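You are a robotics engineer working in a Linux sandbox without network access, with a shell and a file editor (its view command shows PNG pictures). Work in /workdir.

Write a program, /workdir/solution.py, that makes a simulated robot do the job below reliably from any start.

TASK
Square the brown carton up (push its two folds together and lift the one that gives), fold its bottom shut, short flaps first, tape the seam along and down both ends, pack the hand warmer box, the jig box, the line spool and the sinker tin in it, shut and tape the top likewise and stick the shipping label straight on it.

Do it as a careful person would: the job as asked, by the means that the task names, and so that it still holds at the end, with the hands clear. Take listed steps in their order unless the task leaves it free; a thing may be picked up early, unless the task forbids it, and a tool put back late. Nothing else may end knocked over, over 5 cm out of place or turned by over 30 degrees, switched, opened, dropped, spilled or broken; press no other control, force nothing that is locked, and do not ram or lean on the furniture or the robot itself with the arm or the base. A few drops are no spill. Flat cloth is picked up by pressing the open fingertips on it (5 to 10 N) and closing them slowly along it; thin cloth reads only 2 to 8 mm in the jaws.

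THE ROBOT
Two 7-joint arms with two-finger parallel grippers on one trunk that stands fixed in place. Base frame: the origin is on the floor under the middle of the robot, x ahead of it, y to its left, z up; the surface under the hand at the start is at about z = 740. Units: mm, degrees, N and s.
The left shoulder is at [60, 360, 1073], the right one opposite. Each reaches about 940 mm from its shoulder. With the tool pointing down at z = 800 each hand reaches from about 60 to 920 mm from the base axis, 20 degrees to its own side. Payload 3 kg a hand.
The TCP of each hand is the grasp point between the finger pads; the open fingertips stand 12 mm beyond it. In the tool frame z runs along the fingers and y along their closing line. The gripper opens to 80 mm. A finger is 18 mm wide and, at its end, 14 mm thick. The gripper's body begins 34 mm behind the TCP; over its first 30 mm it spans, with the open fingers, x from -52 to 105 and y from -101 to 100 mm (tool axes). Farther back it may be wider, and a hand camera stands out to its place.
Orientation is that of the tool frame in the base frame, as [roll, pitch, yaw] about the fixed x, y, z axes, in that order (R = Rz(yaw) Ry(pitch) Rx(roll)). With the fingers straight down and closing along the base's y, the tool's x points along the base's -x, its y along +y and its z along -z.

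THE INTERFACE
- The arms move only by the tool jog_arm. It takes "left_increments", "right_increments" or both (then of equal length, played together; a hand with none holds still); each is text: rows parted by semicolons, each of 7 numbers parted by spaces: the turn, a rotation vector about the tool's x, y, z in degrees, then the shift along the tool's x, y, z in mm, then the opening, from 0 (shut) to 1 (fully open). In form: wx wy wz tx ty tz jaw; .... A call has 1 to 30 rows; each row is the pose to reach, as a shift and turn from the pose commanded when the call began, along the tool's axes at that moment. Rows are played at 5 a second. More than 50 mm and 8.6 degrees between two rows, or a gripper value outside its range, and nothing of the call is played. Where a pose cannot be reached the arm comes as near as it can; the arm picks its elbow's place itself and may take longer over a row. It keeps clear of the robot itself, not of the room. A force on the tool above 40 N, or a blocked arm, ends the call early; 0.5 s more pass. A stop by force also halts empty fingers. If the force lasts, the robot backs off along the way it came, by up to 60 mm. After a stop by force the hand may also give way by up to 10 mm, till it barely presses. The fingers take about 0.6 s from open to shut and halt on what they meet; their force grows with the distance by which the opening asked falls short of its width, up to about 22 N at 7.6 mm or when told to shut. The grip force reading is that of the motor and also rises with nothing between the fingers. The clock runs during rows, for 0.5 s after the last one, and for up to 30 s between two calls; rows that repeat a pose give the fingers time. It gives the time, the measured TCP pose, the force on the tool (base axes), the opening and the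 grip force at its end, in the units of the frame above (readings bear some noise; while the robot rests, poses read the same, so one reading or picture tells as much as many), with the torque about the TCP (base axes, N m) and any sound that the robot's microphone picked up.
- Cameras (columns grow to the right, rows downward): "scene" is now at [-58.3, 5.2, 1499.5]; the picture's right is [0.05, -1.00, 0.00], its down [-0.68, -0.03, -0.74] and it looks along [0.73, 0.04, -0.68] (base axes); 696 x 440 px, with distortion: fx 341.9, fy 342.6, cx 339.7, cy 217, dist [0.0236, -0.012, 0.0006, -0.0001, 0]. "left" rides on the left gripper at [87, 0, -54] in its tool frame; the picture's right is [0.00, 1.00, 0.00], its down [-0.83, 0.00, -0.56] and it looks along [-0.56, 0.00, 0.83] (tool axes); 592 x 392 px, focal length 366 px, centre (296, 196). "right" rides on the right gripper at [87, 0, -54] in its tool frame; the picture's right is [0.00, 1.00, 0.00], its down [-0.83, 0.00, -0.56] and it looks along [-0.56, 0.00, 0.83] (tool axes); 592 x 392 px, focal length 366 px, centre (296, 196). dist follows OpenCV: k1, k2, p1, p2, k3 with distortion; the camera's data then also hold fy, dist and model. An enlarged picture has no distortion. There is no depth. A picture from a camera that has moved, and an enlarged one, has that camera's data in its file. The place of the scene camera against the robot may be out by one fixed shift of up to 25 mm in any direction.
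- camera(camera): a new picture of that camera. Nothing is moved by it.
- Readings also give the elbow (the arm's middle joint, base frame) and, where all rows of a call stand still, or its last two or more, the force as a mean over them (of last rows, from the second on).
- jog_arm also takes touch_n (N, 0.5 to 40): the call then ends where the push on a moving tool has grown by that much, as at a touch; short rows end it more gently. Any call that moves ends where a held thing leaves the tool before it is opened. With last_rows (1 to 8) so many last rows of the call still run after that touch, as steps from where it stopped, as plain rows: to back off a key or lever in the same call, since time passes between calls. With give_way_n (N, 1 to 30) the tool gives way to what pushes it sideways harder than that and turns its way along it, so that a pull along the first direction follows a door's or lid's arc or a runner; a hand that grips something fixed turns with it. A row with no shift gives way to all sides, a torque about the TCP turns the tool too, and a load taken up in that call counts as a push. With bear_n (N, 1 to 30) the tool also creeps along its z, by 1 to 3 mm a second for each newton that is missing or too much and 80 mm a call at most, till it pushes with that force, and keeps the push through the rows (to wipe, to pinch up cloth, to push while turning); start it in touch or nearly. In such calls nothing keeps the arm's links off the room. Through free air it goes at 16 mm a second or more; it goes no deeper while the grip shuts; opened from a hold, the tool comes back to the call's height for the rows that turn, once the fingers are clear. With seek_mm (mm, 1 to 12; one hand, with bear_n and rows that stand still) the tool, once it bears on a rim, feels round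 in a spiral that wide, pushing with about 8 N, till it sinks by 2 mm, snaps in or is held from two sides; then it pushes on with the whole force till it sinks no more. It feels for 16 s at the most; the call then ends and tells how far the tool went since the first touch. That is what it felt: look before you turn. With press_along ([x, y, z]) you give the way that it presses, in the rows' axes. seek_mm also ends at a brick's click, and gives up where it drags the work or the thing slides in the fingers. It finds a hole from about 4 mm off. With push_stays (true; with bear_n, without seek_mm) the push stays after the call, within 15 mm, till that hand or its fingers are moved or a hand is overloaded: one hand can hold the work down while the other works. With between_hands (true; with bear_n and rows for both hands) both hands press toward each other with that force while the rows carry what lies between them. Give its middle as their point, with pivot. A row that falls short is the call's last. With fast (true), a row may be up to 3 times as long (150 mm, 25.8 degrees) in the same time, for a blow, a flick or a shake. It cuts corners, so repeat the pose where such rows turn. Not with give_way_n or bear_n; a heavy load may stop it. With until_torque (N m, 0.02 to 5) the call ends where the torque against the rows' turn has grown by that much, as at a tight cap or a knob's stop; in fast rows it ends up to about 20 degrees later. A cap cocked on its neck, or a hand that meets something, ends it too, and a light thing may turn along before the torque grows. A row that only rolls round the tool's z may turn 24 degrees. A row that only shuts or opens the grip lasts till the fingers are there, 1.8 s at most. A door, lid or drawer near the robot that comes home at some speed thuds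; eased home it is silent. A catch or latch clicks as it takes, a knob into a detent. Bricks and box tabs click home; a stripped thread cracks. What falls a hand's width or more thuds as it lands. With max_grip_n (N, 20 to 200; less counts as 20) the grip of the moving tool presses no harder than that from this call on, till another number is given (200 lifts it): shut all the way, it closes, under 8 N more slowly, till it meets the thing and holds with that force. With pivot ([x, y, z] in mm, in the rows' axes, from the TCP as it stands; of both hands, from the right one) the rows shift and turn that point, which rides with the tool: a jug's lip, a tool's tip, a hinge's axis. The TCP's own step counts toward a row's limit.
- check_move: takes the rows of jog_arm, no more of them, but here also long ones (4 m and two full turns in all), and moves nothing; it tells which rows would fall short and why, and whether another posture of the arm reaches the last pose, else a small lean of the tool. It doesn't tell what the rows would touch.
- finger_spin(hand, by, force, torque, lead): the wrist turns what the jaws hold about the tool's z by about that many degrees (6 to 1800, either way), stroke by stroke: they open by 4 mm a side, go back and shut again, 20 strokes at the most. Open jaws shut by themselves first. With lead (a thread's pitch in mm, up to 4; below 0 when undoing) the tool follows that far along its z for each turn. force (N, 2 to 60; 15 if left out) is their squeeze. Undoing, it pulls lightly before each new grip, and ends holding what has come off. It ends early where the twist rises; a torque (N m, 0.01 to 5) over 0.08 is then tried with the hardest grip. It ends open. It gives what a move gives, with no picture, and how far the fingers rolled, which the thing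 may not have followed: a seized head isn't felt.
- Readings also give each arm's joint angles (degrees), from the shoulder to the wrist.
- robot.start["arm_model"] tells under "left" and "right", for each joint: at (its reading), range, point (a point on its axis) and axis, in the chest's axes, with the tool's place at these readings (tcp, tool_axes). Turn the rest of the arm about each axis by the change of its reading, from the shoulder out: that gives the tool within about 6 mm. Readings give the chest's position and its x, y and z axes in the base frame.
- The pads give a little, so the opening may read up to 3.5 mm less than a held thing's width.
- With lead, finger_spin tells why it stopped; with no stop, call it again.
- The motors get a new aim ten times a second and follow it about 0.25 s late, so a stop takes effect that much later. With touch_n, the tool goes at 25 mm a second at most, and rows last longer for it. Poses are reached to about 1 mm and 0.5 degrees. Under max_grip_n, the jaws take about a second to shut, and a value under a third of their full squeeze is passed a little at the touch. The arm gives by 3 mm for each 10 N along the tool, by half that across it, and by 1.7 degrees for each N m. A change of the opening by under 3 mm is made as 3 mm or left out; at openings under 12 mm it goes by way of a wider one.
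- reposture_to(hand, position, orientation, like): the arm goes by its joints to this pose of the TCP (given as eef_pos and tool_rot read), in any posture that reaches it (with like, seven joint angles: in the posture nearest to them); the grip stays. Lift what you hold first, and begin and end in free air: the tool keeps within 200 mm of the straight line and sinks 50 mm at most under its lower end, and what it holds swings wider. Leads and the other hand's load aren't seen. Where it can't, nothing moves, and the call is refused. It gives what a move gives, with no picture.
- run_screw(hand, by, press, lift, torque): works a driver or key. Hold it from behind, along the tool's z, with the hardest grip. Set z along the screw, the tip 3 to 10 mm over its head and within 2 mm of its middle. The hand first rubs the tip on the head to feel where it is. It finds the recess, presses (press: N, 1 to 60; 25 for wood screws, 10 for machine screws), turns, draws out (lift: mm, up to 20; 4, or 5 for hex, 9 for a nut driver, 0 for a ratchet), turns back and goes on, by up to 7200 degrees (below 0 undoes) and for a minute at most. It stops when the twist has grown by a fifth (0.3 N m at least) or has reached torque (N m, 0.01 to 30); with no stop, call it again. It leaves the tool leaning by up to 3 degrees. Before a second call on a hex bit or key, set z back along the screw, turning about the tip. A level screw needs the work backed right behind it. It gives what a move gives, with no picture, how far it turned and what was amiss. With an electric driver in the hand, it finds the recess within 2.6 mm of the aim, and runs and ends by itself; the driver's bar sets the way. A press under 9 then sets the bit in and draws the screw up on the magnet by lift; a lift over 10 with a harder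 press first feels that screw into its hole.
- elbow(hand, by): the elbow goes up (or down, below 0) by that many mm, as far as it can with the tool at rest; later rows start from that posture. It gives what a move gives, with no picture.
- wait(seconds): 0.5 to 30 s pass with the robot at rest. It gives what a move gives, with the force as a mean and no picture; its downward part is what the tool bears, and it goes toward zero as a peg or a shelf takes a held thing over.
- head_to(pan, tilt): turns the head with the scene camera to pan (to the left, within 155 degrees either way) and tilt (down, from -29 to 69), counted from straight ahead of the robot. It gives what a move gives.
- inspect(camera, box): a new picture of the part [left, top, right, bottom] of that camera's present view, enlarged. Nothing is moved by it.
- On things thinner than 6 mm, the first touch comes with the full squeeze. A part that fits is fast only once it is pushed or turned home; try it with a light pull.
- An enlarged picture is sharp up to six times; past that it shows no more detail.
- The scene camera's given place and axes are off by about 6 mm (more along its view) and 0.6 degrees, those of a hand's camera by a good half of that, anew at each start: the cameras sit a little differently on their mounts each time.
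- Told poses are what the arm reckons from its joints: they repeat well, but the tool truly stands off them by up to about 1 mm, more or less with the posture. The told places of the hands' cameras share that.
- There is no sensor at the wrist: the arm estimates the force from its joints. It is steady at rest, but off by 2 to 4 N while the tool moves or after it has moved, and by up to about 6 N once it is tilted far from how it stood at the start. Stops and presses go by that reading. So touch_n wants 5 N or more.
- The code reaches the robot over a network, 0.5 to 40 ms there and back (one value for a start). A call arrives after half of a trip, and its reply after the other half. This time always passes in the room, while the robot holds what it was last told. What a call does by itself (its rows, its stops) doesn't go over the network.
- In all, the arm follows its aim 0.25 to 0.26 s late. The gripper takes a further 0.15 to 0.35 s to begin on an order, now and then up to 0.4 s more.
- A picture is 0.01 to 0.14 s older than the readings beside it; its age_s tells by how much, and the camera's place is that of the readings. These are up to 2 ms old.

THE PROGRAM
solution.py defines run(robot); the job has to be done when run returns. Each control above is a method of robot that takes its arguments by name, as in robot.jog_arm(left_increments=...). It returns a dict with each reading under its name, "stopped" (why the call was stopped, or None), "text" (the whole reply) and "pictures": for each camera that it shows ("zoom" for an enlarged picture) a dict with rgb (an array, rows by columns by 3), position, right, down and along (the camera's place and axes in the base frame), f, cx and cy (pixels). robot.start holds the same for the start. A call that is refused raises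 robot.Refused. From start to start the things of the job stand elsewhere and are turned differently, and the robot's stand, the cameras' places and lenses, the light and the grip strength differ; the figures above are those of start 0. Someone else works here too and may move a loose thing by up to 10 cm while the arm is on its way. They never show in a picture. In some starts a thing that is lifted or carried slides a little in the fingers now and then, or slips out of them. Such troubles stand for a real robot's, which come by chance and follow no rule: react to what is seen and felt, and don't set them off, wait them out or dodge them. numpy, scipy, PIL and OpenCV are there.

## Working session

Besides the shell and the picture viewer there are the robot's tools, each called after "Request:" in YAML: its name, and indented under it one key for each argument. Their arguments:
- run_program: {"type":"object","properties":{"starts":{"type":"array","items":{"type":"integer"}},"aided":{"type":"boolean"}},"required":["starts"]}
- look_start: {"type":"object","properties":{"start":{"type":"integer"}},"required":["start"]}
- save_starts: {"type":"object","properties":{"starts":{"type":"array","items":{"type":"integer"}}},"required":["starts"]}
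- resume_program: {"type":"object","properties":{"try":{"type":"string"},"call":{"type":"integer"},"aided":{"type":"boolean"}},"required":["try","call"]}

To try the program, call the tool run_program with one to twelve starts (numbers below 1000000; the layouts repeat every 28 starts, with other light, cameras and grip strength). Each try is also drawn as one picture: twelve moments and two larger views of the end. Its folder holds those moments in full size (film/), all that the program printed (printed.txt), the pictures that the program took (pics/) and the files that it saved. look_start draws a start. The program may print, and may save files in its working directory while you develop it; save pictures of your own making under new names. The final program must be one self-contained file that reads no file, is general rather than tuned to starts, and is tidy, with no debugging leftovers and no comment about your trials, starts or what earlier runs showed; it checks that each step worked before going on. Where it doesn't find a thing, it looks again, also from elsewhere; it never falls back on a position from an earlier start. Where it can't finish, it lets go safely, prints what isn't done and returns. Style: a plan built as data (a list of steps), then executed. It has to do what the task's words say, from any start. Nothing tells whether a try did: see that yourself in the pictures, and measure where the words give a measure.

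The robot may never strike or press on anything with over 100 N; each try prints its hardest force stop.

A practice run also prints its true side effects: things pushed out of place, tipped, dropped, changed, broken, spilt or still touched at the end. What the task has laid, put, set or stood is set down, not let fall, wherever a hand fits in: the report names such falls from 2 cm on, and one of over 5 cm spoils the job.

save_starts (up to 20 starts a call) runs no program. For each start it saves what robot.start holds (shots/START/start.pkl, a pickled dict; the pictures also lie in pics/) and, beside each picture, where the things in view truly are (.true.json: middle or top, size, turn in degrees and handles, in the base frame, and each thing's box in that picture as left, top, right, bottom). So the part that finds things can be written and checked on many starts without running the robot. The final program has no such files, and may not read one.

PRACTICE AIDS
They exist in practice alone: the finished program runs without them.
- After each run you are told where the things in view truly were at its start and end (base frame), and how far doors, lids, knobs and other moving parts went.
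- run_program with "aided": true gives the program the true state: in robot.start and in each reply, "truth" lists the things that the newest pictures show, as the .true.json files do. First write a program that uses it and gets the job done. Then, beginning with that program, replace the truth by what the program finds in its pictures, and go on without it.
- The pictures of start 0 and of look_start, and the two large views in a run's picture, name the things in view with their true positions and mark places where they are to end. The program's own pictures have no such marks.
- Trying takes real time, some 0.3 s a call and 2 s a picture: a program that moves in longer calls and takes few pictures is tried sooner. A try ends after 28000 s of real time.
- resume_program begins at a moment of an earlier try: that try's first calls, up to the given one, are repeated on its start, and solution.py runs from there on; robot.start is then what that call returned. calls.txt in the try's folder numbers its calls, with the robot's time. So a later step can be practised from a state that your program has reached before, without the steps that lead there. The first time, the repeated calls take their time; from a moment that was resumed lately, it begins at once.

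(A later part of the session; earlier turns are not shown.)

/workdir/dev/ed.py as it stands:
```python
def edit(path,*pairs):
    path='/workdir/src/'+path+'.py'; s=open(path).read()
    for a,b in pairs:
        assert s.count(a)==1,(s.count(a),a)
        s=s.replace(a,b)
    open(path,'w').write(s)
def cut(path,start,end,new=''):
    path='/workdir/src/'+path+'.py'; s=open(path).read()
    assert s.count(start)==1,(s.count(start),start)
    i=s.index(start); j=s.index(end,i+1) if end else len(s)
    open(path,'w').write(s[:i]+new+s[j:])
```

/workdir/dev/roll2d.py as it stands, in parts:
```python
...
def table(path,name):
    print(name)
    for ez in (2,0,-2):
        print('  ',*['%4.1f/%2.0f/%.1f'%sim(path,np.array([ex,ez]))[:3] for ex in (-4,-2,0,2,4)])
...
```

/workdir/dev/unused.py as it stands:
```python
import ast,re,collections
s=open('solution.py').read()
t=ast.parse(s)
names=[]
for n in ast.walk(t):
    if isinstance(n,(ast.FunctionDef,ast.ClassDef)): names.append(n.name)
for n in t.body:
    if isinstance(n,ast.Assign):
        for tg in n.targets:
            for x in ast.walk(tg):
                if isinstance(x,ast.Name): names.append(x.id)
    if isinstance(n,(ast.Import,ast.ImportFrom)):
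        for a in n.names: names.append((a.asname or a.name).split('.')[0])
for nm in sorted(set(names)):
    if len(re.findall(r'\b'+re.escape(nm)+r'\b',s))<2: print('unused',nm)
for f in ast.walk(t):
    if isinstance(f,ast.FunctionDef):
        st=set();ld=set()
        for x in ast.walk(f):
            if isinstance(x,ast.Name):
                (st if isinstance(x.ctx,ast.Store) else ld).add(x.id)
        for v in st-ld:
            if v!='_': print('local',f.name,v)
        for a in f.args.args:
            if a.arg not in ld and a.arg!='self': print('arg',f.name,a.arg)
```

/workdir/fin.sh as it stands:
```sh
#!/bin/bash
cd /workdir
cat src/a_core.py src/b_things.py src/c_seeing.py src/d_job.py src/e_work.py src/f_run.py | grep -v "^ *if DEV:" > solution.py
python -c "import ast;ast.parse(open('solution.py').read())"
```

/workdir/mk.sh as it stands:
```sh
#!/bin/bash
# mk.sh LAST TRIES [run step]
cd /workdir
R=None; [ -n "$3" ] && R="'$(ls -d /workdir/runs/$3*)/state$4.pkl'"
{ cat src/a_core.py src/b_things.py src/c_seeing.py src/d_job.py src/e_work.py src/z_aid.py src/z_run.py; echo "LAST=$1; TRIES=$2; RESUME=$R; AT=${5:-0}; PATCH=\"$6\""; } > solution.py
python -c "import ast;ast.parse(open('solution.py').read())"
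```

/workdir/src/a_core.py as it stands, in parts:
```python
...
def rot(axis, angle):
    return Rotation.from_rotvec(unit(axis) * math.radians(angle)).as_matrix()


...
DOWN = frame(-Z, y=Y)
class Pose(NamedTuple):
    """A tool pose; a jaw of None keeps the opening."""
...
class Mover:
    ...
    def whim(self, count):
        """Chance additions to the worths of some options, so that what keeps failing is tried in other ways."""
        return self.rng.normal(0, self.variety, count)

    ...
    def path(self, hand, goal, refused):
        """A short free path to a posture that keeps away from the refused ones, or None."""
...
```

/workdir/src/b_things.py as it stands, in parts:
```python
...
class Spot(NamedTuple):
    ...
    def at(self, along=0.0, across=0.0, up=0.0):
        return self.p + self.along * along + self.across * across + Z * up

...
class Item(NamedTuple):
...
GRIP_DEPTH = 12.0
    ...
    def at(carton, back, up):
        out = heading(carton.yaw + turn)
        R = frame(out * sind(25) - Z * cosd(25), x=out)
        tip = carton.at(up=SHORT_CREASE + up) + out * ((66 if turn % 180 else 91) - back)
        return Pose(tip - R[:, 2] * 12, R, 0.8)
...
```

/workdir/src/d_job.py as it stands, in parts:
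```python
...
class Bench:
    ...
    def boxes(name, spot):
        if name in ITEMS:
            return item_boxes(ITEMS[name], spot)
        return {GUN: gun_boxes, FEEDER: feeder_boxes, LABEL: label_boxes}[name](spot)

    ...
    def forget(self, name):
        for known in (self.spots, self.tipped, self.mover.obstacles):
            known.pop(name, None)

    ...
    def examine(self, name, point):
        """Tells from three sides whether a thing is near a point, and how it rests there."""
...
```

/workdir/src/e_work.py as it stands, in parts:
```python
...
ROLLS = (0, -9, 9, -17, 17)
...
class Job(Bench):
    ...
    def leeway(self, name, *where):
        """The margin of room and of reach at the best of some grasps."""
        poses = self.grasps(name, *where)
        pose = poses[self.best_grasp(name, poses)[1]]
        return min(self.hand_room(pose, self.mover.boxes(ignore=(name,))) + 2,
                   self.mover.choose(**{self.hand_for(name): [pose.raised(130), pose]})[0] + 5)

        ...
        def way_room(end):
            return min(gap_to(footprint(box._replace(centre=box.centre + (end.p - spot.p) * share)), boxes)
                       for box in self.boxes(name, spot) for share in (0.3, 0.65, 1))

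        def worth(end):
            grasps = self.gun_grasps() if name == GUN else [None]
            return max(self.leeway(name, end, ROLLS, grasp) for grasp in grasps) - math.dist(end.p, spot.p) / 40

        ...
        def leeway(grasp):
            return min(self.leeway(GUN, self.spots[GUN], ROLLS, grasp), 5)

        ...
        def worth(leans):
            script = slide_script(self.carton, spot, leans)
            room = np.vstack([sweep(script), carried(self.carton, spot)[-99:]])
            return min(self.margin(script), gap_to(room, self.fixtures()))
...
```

```bash
cd /workdir && head -60 runs/113_start144/log.txt | cut -c1-220
```

```text
# STEP 13 pack the line spool
451 t752 jog l4 q23,-35,-28,133,3,73,-72 | L 466,383,1198 F-0,1,-1 g40 R 466,-463,1198 F-1,1,-0 g40 | 
452 t0 ins {'camera': 'scene', 'box': [214, 122, 458, 310]} |  | 2.35 times; it has an f, cx and cy of its own
453 t0 ins {'camera': 'left', 'box': [119, 67, 474, 339]} |  | 1.44 times; it has an f, cx and cy of its own
454 t0 ins {'camera': 'right', 'box': [99, 48, 471, 334]} |  | 1.37 times; it has an f, cx and cy of its own
# fit 163356 0.89 0.000
#   C 593 -73 117 90 -50 -46 -52 -46  
455 t0 ins {'camera': 'scene', 'box': [173, 59, 570, 364]} |  | 1.45 times; it has an f, cx and cy of its own
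456 t754 rep l q28,-12,-20,114,10,76,-29 d2 | L 556,264,1199 F0,1,-0 g40 R 466,-463,1198 F-0,0,-1 g40 | 
457 t757 rep l q33,11,-13,95,16,80,13 d2 | L 605,96,1140 F-1,2,0 g40 R 466,-463,1198 F0,2,-1 g40 | 
458 t759 rep l q38,34,-5,76,22,83,55 d1 | L 586,-77,1033 F-1,3,1 g40 R 466,-463,1198 F-0,1,-0 g40 | 
459 t0 cam {'camera': 'left'} |  | taken
460 t761 rep l q34,11,-14,95,16,80,13 d5 | L 605,96,1142 F-1,0,0 g40 R 466,-463,1198 F-0,1,-1 g40 | 
461 t763 rep l q29,-13,-21,114,9,76,-29 d1 | L 555,265,1201 F1,1,1 g40 R 466,-463,1198 F0,1,-1 g40 | 
462 t764 rep l q24,-36,-28,133,3,73,-71 d0 | L 466,383,1198 F1,1,0 g40 R 466,-463,1198 F-1,1,-1 g40 | 
463 t0 ins {'camera': 'scene', 'box': [173, 59, 570, 364]} |  | 1.45 times; it has an f, cx and cy of its own
464 t0 cam {'camera': 'left'} |  | taken
465 t0 cam {'camera': 'right'} |  | taken
466 t0 ins {'camera': 'scene', 'box': [189, 108, 433, 295]} |  | 2.36 times; it has an f, cx and cy of its own
467 t767 rep l q26,-12,-16,116,-2,69,-25 d1 | L 576,278,1188 F-0,2,0 g40 R 466,-463,1198 F-1,1,-1 g40 | 
468 t769 rep l q27,11,-3,100,-7,65,21 d3 | L 647,118,1111 F-0,1,-0 g40 R 466,-463,1198 F-1,1,-1 g40 | 
469 t771 rep l q29,34,9,83,-12,60,67 d0 | L 652,-52,983 F-1,2,-1 g40 R 466,-463,1198 F-1,1,-0 g40 | 
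470 t0 cam {'camera': 'left'} |  | taken
471 t774 rep l q29,40,2,70,-6,73,20 d0 | L 702,9,994 F-0,0,-2 g40 R 466,-463,1198 F-0,1,-0 g40 | 
472 t776 rep l q28,46,-5,58,-0,85,-26 d1 | L 731,63,1010 F1,-0,1 g40 R 466,-463,1198 F-1,1,-0 g40 | 
473 t0 cam {'camera': 'left'} |  | taken
474 t779 jog l4 q27,46,-4,58,-1,85,-26 | L 731,63,1011 F0,-0,1 g0 R 466,-463,1198 F-1,1,-0 g40 | 
475 t781 rep l q3,52,19,71,14,66,24 d1 | L 746,85,888 F1,2,1 g0 R 466,-463,1198 F-2,1,-0 g40 | 
476 t783 rep l q-21,58,42,83,29,46,73 d2 | L 769,118,877 F0,1,-0 g0 R 466,-463,1198 F-2,1,-0 g40 | 
477 t789 jog l4 q-7,72,38,70,30,40,72 | L 770,20,786 F-0,0,-0 g0 R 466,-463,1198 F-2,0,-1 g40 | 
478 t790 jog l4 q-6,73,38,69,30,40,72 | L 770,20,778 F1,1,4 g0 R 466,-463,1198 F-2,0,-1 g40 | 
479 t795 jog l20 q-19,69,38,78,29,45,66 | L 770,140,776 F-0,-0,0 g0 R 466,-463,1198 F-2,-0,-1 g40 | 
480 t796 jog l3 q-19,67,38,79,30,45,67 | L 770,139,790 F-0,2,-1 g0 R 466,-463,1198 F-2,0,-0 g40 | 
481 t797 jog l3 q-29,55,38,84,30,55,67 | L 770,238,878 F0,-1,-1 g0 R 466,-463,1198 F-2,-1,-1 g40 | 
482 t0 ins {'camera': 'scene', 'box': [145, 108, 394, 300]} |  | 2.31 times; it has an f, cx and cy of its own
483 t799 rep l q4,38,25,73,-7,74,76 d1 | L 722,78,1023 F-1,2,-0 g0 R 466,-464,1198 F-2,-1,-1 g40 | 
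484 t0 cam {'camera': 'left'} |  | taken
485 t801 rep l q-3,37,30,76,-16,77,27 d1 | L 723,136,1022 F-1,1,-1 g0 R 466,-463,1198 F-2,-0,-1 g40 | 
486 t802 rep l q-9,36,34,79,-24,80,-23 d1 | L 722,193,1023 F-0,0,0 g0 R 466,-463,1198 F-2,0,-0 g40 | 
487 t0 cam {'camera': 'left'} |  | taken
488 t807 rep l q-15,47,37,81,3,63,25 d2 | L 736,128,937 F0,1,0 g0 R 466,-463,1198 F-1,-0,-0 g40 | 
489 t809 rep l q-21,58,42,83,29,46,73 d2 | L 770,118,877 F-1,1,1 g0 R 466,-463,1198 F-1,0,0 g40 | 
490 t815 jog l4 q-6,72,38,70,30,41,73 | L 770,20,786 F1,0,1 g0 R 466,-463,1198 F-1,0,-0 g40 | 
491 t816 jog l4 q-6,73,38,69,30,41,72 | L 771,20,778 F0,0,5 g0 R 466,-463,1198 F-1,0,-0 g40 | 
492 t821 jog l20 q-19,69,38,77,29,45,66 | L 770,140,776 F-1,-0,0 g0 R 466,-463,1198 F-1,1,0 g40 | 
493 t822 jog l3 q-19,67,38,78,29,46,67 | L 770,140,790 F0,1,-1 g0 R 466,-463,1198 F-1,1,1 g40 | 
494 t823 jog l3 q-29,56,38,84,30,56,67 | L 770,238,876 F0,0,-1 g0 R 466,-463,1198 F-2,1,-0 g40 | 
495 t0 ins {'camera': 'scene', 'box': [145, 108, 394, 300]} |  | 2.31 times; it has an f, cx and cy of its own
496 t825 rep l q4,38,25,73,-7,74,76 d1 | L 722,79,1023 F-1,2,-1 g0 R 466,-463,1198 F-2,1,1 g40 | 
497 t0 cam {'camera': 'left'} |  | taken
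498 t827 rep l q-3,37,30,76,-16,77,27 d1 | L 723,136,1022 F1,-0,-0 g0 R 466,-463,1198 F-2,0,1 g40 | 
499 t829 rep l q-9,36,34,79,-24,80,-23 d1 | L 722,192,1023 F-0,1,0 g0 R 466,-463,1198 F-2,0,1 g40 | 
500 t0 cam {'camera': 'left'} |  | taken
501 t832 rep l q-14,47,37,81,3,63,25 d2 | L 735,128,937 F1,2,1 g0 R 466,-463,1198 F-2,0,0 g40 | 
502 t834 rep l q-21,58,42,83,29,46,73 d3 | L 770,118,878 F0,1,1 g0 R 466,-463,1198 F-2,-0,-0 g40 | 
503 t840 jog l4 q-7,72,38,70,29,40,73 | L 770,20,786 F0,-0,-1 g0 R 466,-463,1198 F-2,0,-0 g40 | 
504 t842 jog l4 q-6,73,38,69,29,40,72 | L 772,20,778 F0,0,6 g0 R 466,-463,1198 F-2,0,-0 g40 | 
505 t846 jog l20 q-18,68,37,77,30,46,66 | L 771,140,776 F1,-1,0 g0 R 466,-463,1198 F-2,1,-0 g40 | 
506 t847 jog l3 q-19,66,37,79,31,46,66 | L 770,140,790 F1,1,-2 g0 R 466,-463,1198 F-2,1,-0 g40 | 
507 t848 jog l3 q-29,56,38,84,30,55,67 | L 771,238,877 F-0,1,-0 g0 R 467,-463,1198 F-2,0,-0 g40 | 
```

```bash
cd /workdir && python - <<'E'
import sys; sys.path.insert(0,'dev')
from ed import edit
edit('e_work',
("for box in self.boxes(name, spot) for share in (0.3, 0.65, 1))","for box in self.boxes(name, spot) for share in (0.06, 0.15, 0.3, 0.65, 1))"),
("""        shift = max(ends, key=worth, default=spot).p - spot.p
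""","""        shift = max(ends, key=lambda end: worth(end) + self.mover.whim(1)[0], default=spot).p - spot.p
"""),
("""        if not self.examine(name, top + shift):
            self.forget(name)

    def approach""","""        if not self.examine(name, top + shift):
            self.forget(name)
        elif math.dist(self.spots[name].p, spot.p) < 15:
            self.mover.variety += 2

    def approach"""))
edit('b_things',
("""    R = rot(Z, spot.yaw + turn) @ rot(X, roll) @ DOWN
    return Pose(spot.at(up=item.height / 2 - GRIP_DEPTH) - R[:, 2] * 12, R, min(1.0, (item.width + 24) / 80))""",
"""    opening = min(80, item.width + 24)
    most = math.degrees(math.asin((item.height - GRIP_DEPTH - 1) / (opening / 2 + 14)))
    R = rot(Z, spot.yaw + turn) @ rot(X, np.clip(roll, -most, most)) @ DOWN
    return Pose(spot.at(up=item.height / 2 - GRIP_DEPTH) - R[:, 2] * 12, R, opening / 80)"""),
('''"""The hand over an item, closing across it, with the fingertips a little below its top."""''',
 '''"""The hand over an item, closing across it, with the fingertips below its top and clear of the table."""'''))
E
./mk.sh 13 1 109_start144 13 450 "job.forget('line spool'); job.cramped.add('line spool')"
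```

```text
(no output)
```

Request:
resume_program:
  try: "108_start144"
  call: 450

```text
start 144: the program ran to its end; ended at 933 s after 115 calls; force stops 0; side effects: hand warmer box was let fall 2 cm into its place; jig box was let fall 2 cm into its place; picture: runs/114_start144/film.png
truly, at the start (base frame, mm): hand warmer box middle [580.0, 122.0, 757.0], turned 11.0 degrees; brown carton inside top [655.0, -225.0, 818.0], turned -90.0 degrees; jig box middle [649.0, -49.0, 753.0], turned -124.0 degrees; line spool middle [784.0, 137.0, 752.0], turned 129.0 degrees; sinker tin middle [675.0, 191.0, 754.0], turned 10.0 degrees; shipping label middle [839.0, -30.0, 815.0], turned -77.0 degrees; brown carton back bottom flap middle [611.0, -375.0, 751.0], turned to 0.0 degrees (shut 90.0, open 0.0); brown carton right bottom flap middle [615.0, -400.0, 744.0], turned to -0.0 degrees (shut 90.0, open 0.0); brown carton back wall middle [700.0, -375.0, 751.0], turned to 178.0 degrees (shut 90.0, open 0.0); brown carton front bottom flap middle [611.0, -225.0, 742.0], turned to 0.0 degrees (shut 90.0, open 0.0); brown carton left bottom flap middle [615.0, -200.0, 748.0], turned to 0.0 degrees (shut 90.0, open 0.0); brown carton left wall middle [700.0, -200.0, 748.0], turned to 2.0 degrees (shut 90.0, open 0.0); brown carton back top flap middle [789.0, -375.0, 751.0], turned to 0.0 degrees (shut 90.0, open 0.0); brown carton left top flap middle [785.0, -200.0, 748.0], turned to 0.0 degrees (shut 90.0, open 0.0); brown carton front top flap middle [789.0, -225.0, 742.0], turned to 0.0 degrees (shut 90.0, open 0.0); blue tape gun middle [808.0, -571.0, 769.0], turned 33.0 degrees
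truly, at the end (base frame, mm): brown carton middle [658.0, -41.0, 792.0], turned -63.0 degrees; hand warmer box middle [586.0, -21.0, 764.0], turned 49.0 degrees; brown carton inside top [589.0, -76.0, 748.0], turned -63.0 degrees; jig box middle [605.0, -137.0, 760.0], turned -135.0 degrees; line spool middle [552.0, -87.0, 758.0], turned 39.0 degrees; sinker tin middle [700.0, 235.0, 754.0], turned 5.0 degrees; shipping label middle [839.0, -30.0, 815.0], turned -77.0 degrees
truly, parts that move: brown carton back bottom flap turns from 90 (shut) to 0 (open) degrees: 0 at the start, 0 to 90 on the way, 90 at the end; brown carton right bottom flap turns from 90 (shut) to 0 (open) degrees: -0 at the start, -0 to 89.8 on the way, 89.8 at the end; brown carton back wall turns from 90 (shut) to 0 (open) degrees: 178 at the start, 91.4 to 178 on the way, 91.4 at the end; brown carton front bottom flap turns from 90 (shut) to 0 (open) degrees: 0 at the start, 0 to 90.1 on the way, 90.1 at the end; brown carton left bottom flap turns from 90 (shut) to 0 (open) degrees: 0 at the start, 0 to 89.8 on the way, 89.8 at the end; brown carton left wall turns from 90 (shut) to 0 (open) degrees: 2 at the start, 2 to 88.6 on the way, 88.6 at the end; brown carton back top flap turns from 90 (shut) to 0 (open) degrees: 0 at the start, -51.2 to 0 on the way, -51.1 at the end; brown carton left top flap turns from 90 (shut) to 0 (open) degrees: 0 at the start, -46.4 to 0 on the way, -46.4 at the end
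rests 0 4646/0.31/0.00 3766/0.35/0.00 draw [770.  15. 752.] 1 [770.  15. 764.] [  0. 120.   0.] 7 18 23
rests 0 9309/0.60/0.00 6504/0.58/0.01 draw [770.  15. 752.] -3 [770.  15. 764.] [  0. 120.   0.] 7 18 23
rests 0 9313/0.60/0.00 6250/0.57/0.01 draw [770.  15. 752.] 7 [770.  15. 764.] [  0. 120.   0.] 7 18 20
rests 0 9272/0.60/0.00 6213/0.57/0.01 draw [770.  16. 752.] -3 [770.  16. 764.] [-60. 104.   0.] 7 13 24
rests 0 10787/0.70/0.00 7032/0.72/0.02 13@450;
```

```bash
cd /workdir && python - <<'E'
import sys; sys.path.insert(0,'dev')
from ed import edit
edit('e_work',
("""            return max(self.leeway(name, end, ROLLS, grasp) for grasp in grasps) - math.dist(end.p, spot.p) / 40
""","""            leeway = max(self.leeway(name, end, ROLLS, grasp) for grasp in grasps)
            return min(leeway, 14) + 2 * min(way_room(end), 5) - math.dist(end.p, spot.p) / 40 + self.mover.whim(1)[0]
"""),
("key=lambda end: worth(end) + self.mover.whim(1)[0], default","key=worth, default"))
E
./mk.sh 13 1 109_start144 13 450 "job.forget('line spool'); job.cramped.add('line spool')"
```

```text
(no output)
```

Request:
resume_program:
  try: "108_start144"
  call: 450

```text
start 144: the program ran to its end; ended at 930 s after 119 calls; force stops 0; side effects: hand warmer box was let fall 2 cm into its place; jig box was let fall 2 cm into its place; picture: runs/115_start144/film.png
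truly, at the start (base frame, mm): hand warmer box middle [580.0, 122.0, 757.0], turned 11.0 degrees; brown carton inside top [655.0, -225.0, 818.0], turned -90.0 degrees; jig box middle [649.0, -49.0, 753.0], turned -124.0 degrees; line spool middle [784.0, 137.0, 752.0], turned 129.0 degrees; sinker tin middle [675.0, 191.0, 754.0], turned 10.0 degrees; shipping label middle [839.0, -30.0, 815.0], turned -77.0 degrees; brown carton back bottom flap middle [611.0, -375.0, 751.0], turned to 0.0 degrees (shut 90.0, open 0.0); brown carton right bottom flap middle [615.0, -400.0, 744.0], turned to -0.0 degrees (shut 90.0, open 0.0); brown carton back wall middle [700.0, -375.0, 751.0], turned to 178.0 degrees (shut 90.0, open 0.0); brown carton front bottom flap middle [611.0, -225.0, 742.0], turned to 0.0 degrees (shut 90.0, open 0.0); brown carton left bottom flap middle [615.0, -200.0, 748.0], turned to 0.0 degrees (shut 90.0, open 0.0); brown carton left wall middle [700.0, -200.0, 748.0], turned to 2.0 degrees (shut 90.0, open 0.0); brown carton back top flap middle [789.0, -375.0, 751.0], turned to 0.0 degrees (shut 90.0, open 0.0); brown carton left top flap middle [785.0, -200.0, 748.0], turned to 0.0 degrees (shut 90.0, open 0.0); brown carton front top flap middle [789.0, -225.0, 742.0], turned to 0.0 degrees (shut 90.0, open 0.0); blue tape gun middle [808.0, -571.0, 769.0], turned 33.0 degrees
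truly, at the end (base frame, mm): brown carton middle [700.0, -27.0, 792.0], turned -60.0 degrees; hand warmer box middle [626.0, -13.0, 764.0], turned 50.0 degrees; brown carton inside top [633.0, -66.0, 748.0], turned -60.0 degrees; jig box middle [657.0, -129.0, 760.0], turned -135.0 degrees; line spool middle [587.0, -82.0, 758.0], turned 158.0 degrees; sinker tin middle [700.0, 235.0, 754.0], turned 5.0 degrees; shipping label middle [839.0, -30.0, 815.0], turned -77.0 degrees
truly, parts that move: brown carton back bottom flap turns from 90 (shut) to 0 (open) degrees: 0 at the start, 0 to 90 on the way, 90 at the end; brown carton right bottom flap turns from 90 (shut) to 0 (open) degrees: -0 at the start, -0 to 89.8 on the way, 89.7 at the end; brown carton back wall turns from 90 (shut) to 0 (open) degrees: 178 at the start, 91.4 to 178 on the way, 91.4 at the end; brown carton front bottom flap turns from 90 (shut) to 0 (open) degrees: 0 at the start, 0 to 90.1 on the way, 90 at the end; brown carton left bottom flap turns from 90 (shut) to 0 (open) degrees: 0 at the start, 0 to 89.8 on the way, 89.7 at the end; brown carton left wall turns from 90 (shut) to 0 (open) degrees: 2 at the start, 2 to 88.6 on the way, 88.6 at the end; brown carton back top flap turns from 90 (shut) to 0 (open) degrees: 0 at the start, -54.3 to 0 on the way, -51.2 at the end; brown carton left top flap turns from 90 (shut) to 0 (open) degrees: 0 at the start, -46.4 to 0 on the way, -46.3 at the end
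rests 0 4674/0.31/0.00 3750/0.37/0.00 draw [770.  16. 752.] 1 [770.  16. 764.] [-60. 104.   0.] 7 13 23
rests 0 6067/0.39/0.00 4703/0.40/0.01 shove 45 (array([593., -73.]), array([ 669., -225.]), 'right')
shove 43 (array([ 667., -217.]), array([589., -84.]), 'right')
shove 32 (array([593., -91.]), array([634., -67.]), 'right')
13@450;
```

```bash
cd /workdir && grep -l "fingers missed" runs/*/printed.txt | sed 's/.*\/\([0-9]*\)_start\([0-9]*\).*/\1 \2/' | awk '{print $1,$2,$2%28}' | tr '\n' ';'; ./fin.sh; awk 'length>120' solution.py; python dev/unused.py; grep -c DEV solution.py
```

```text
080 42 14;081 38 10;085 66 10;091 94 10;108 144 4;108 150 10;109 150 10;unused run
0
```

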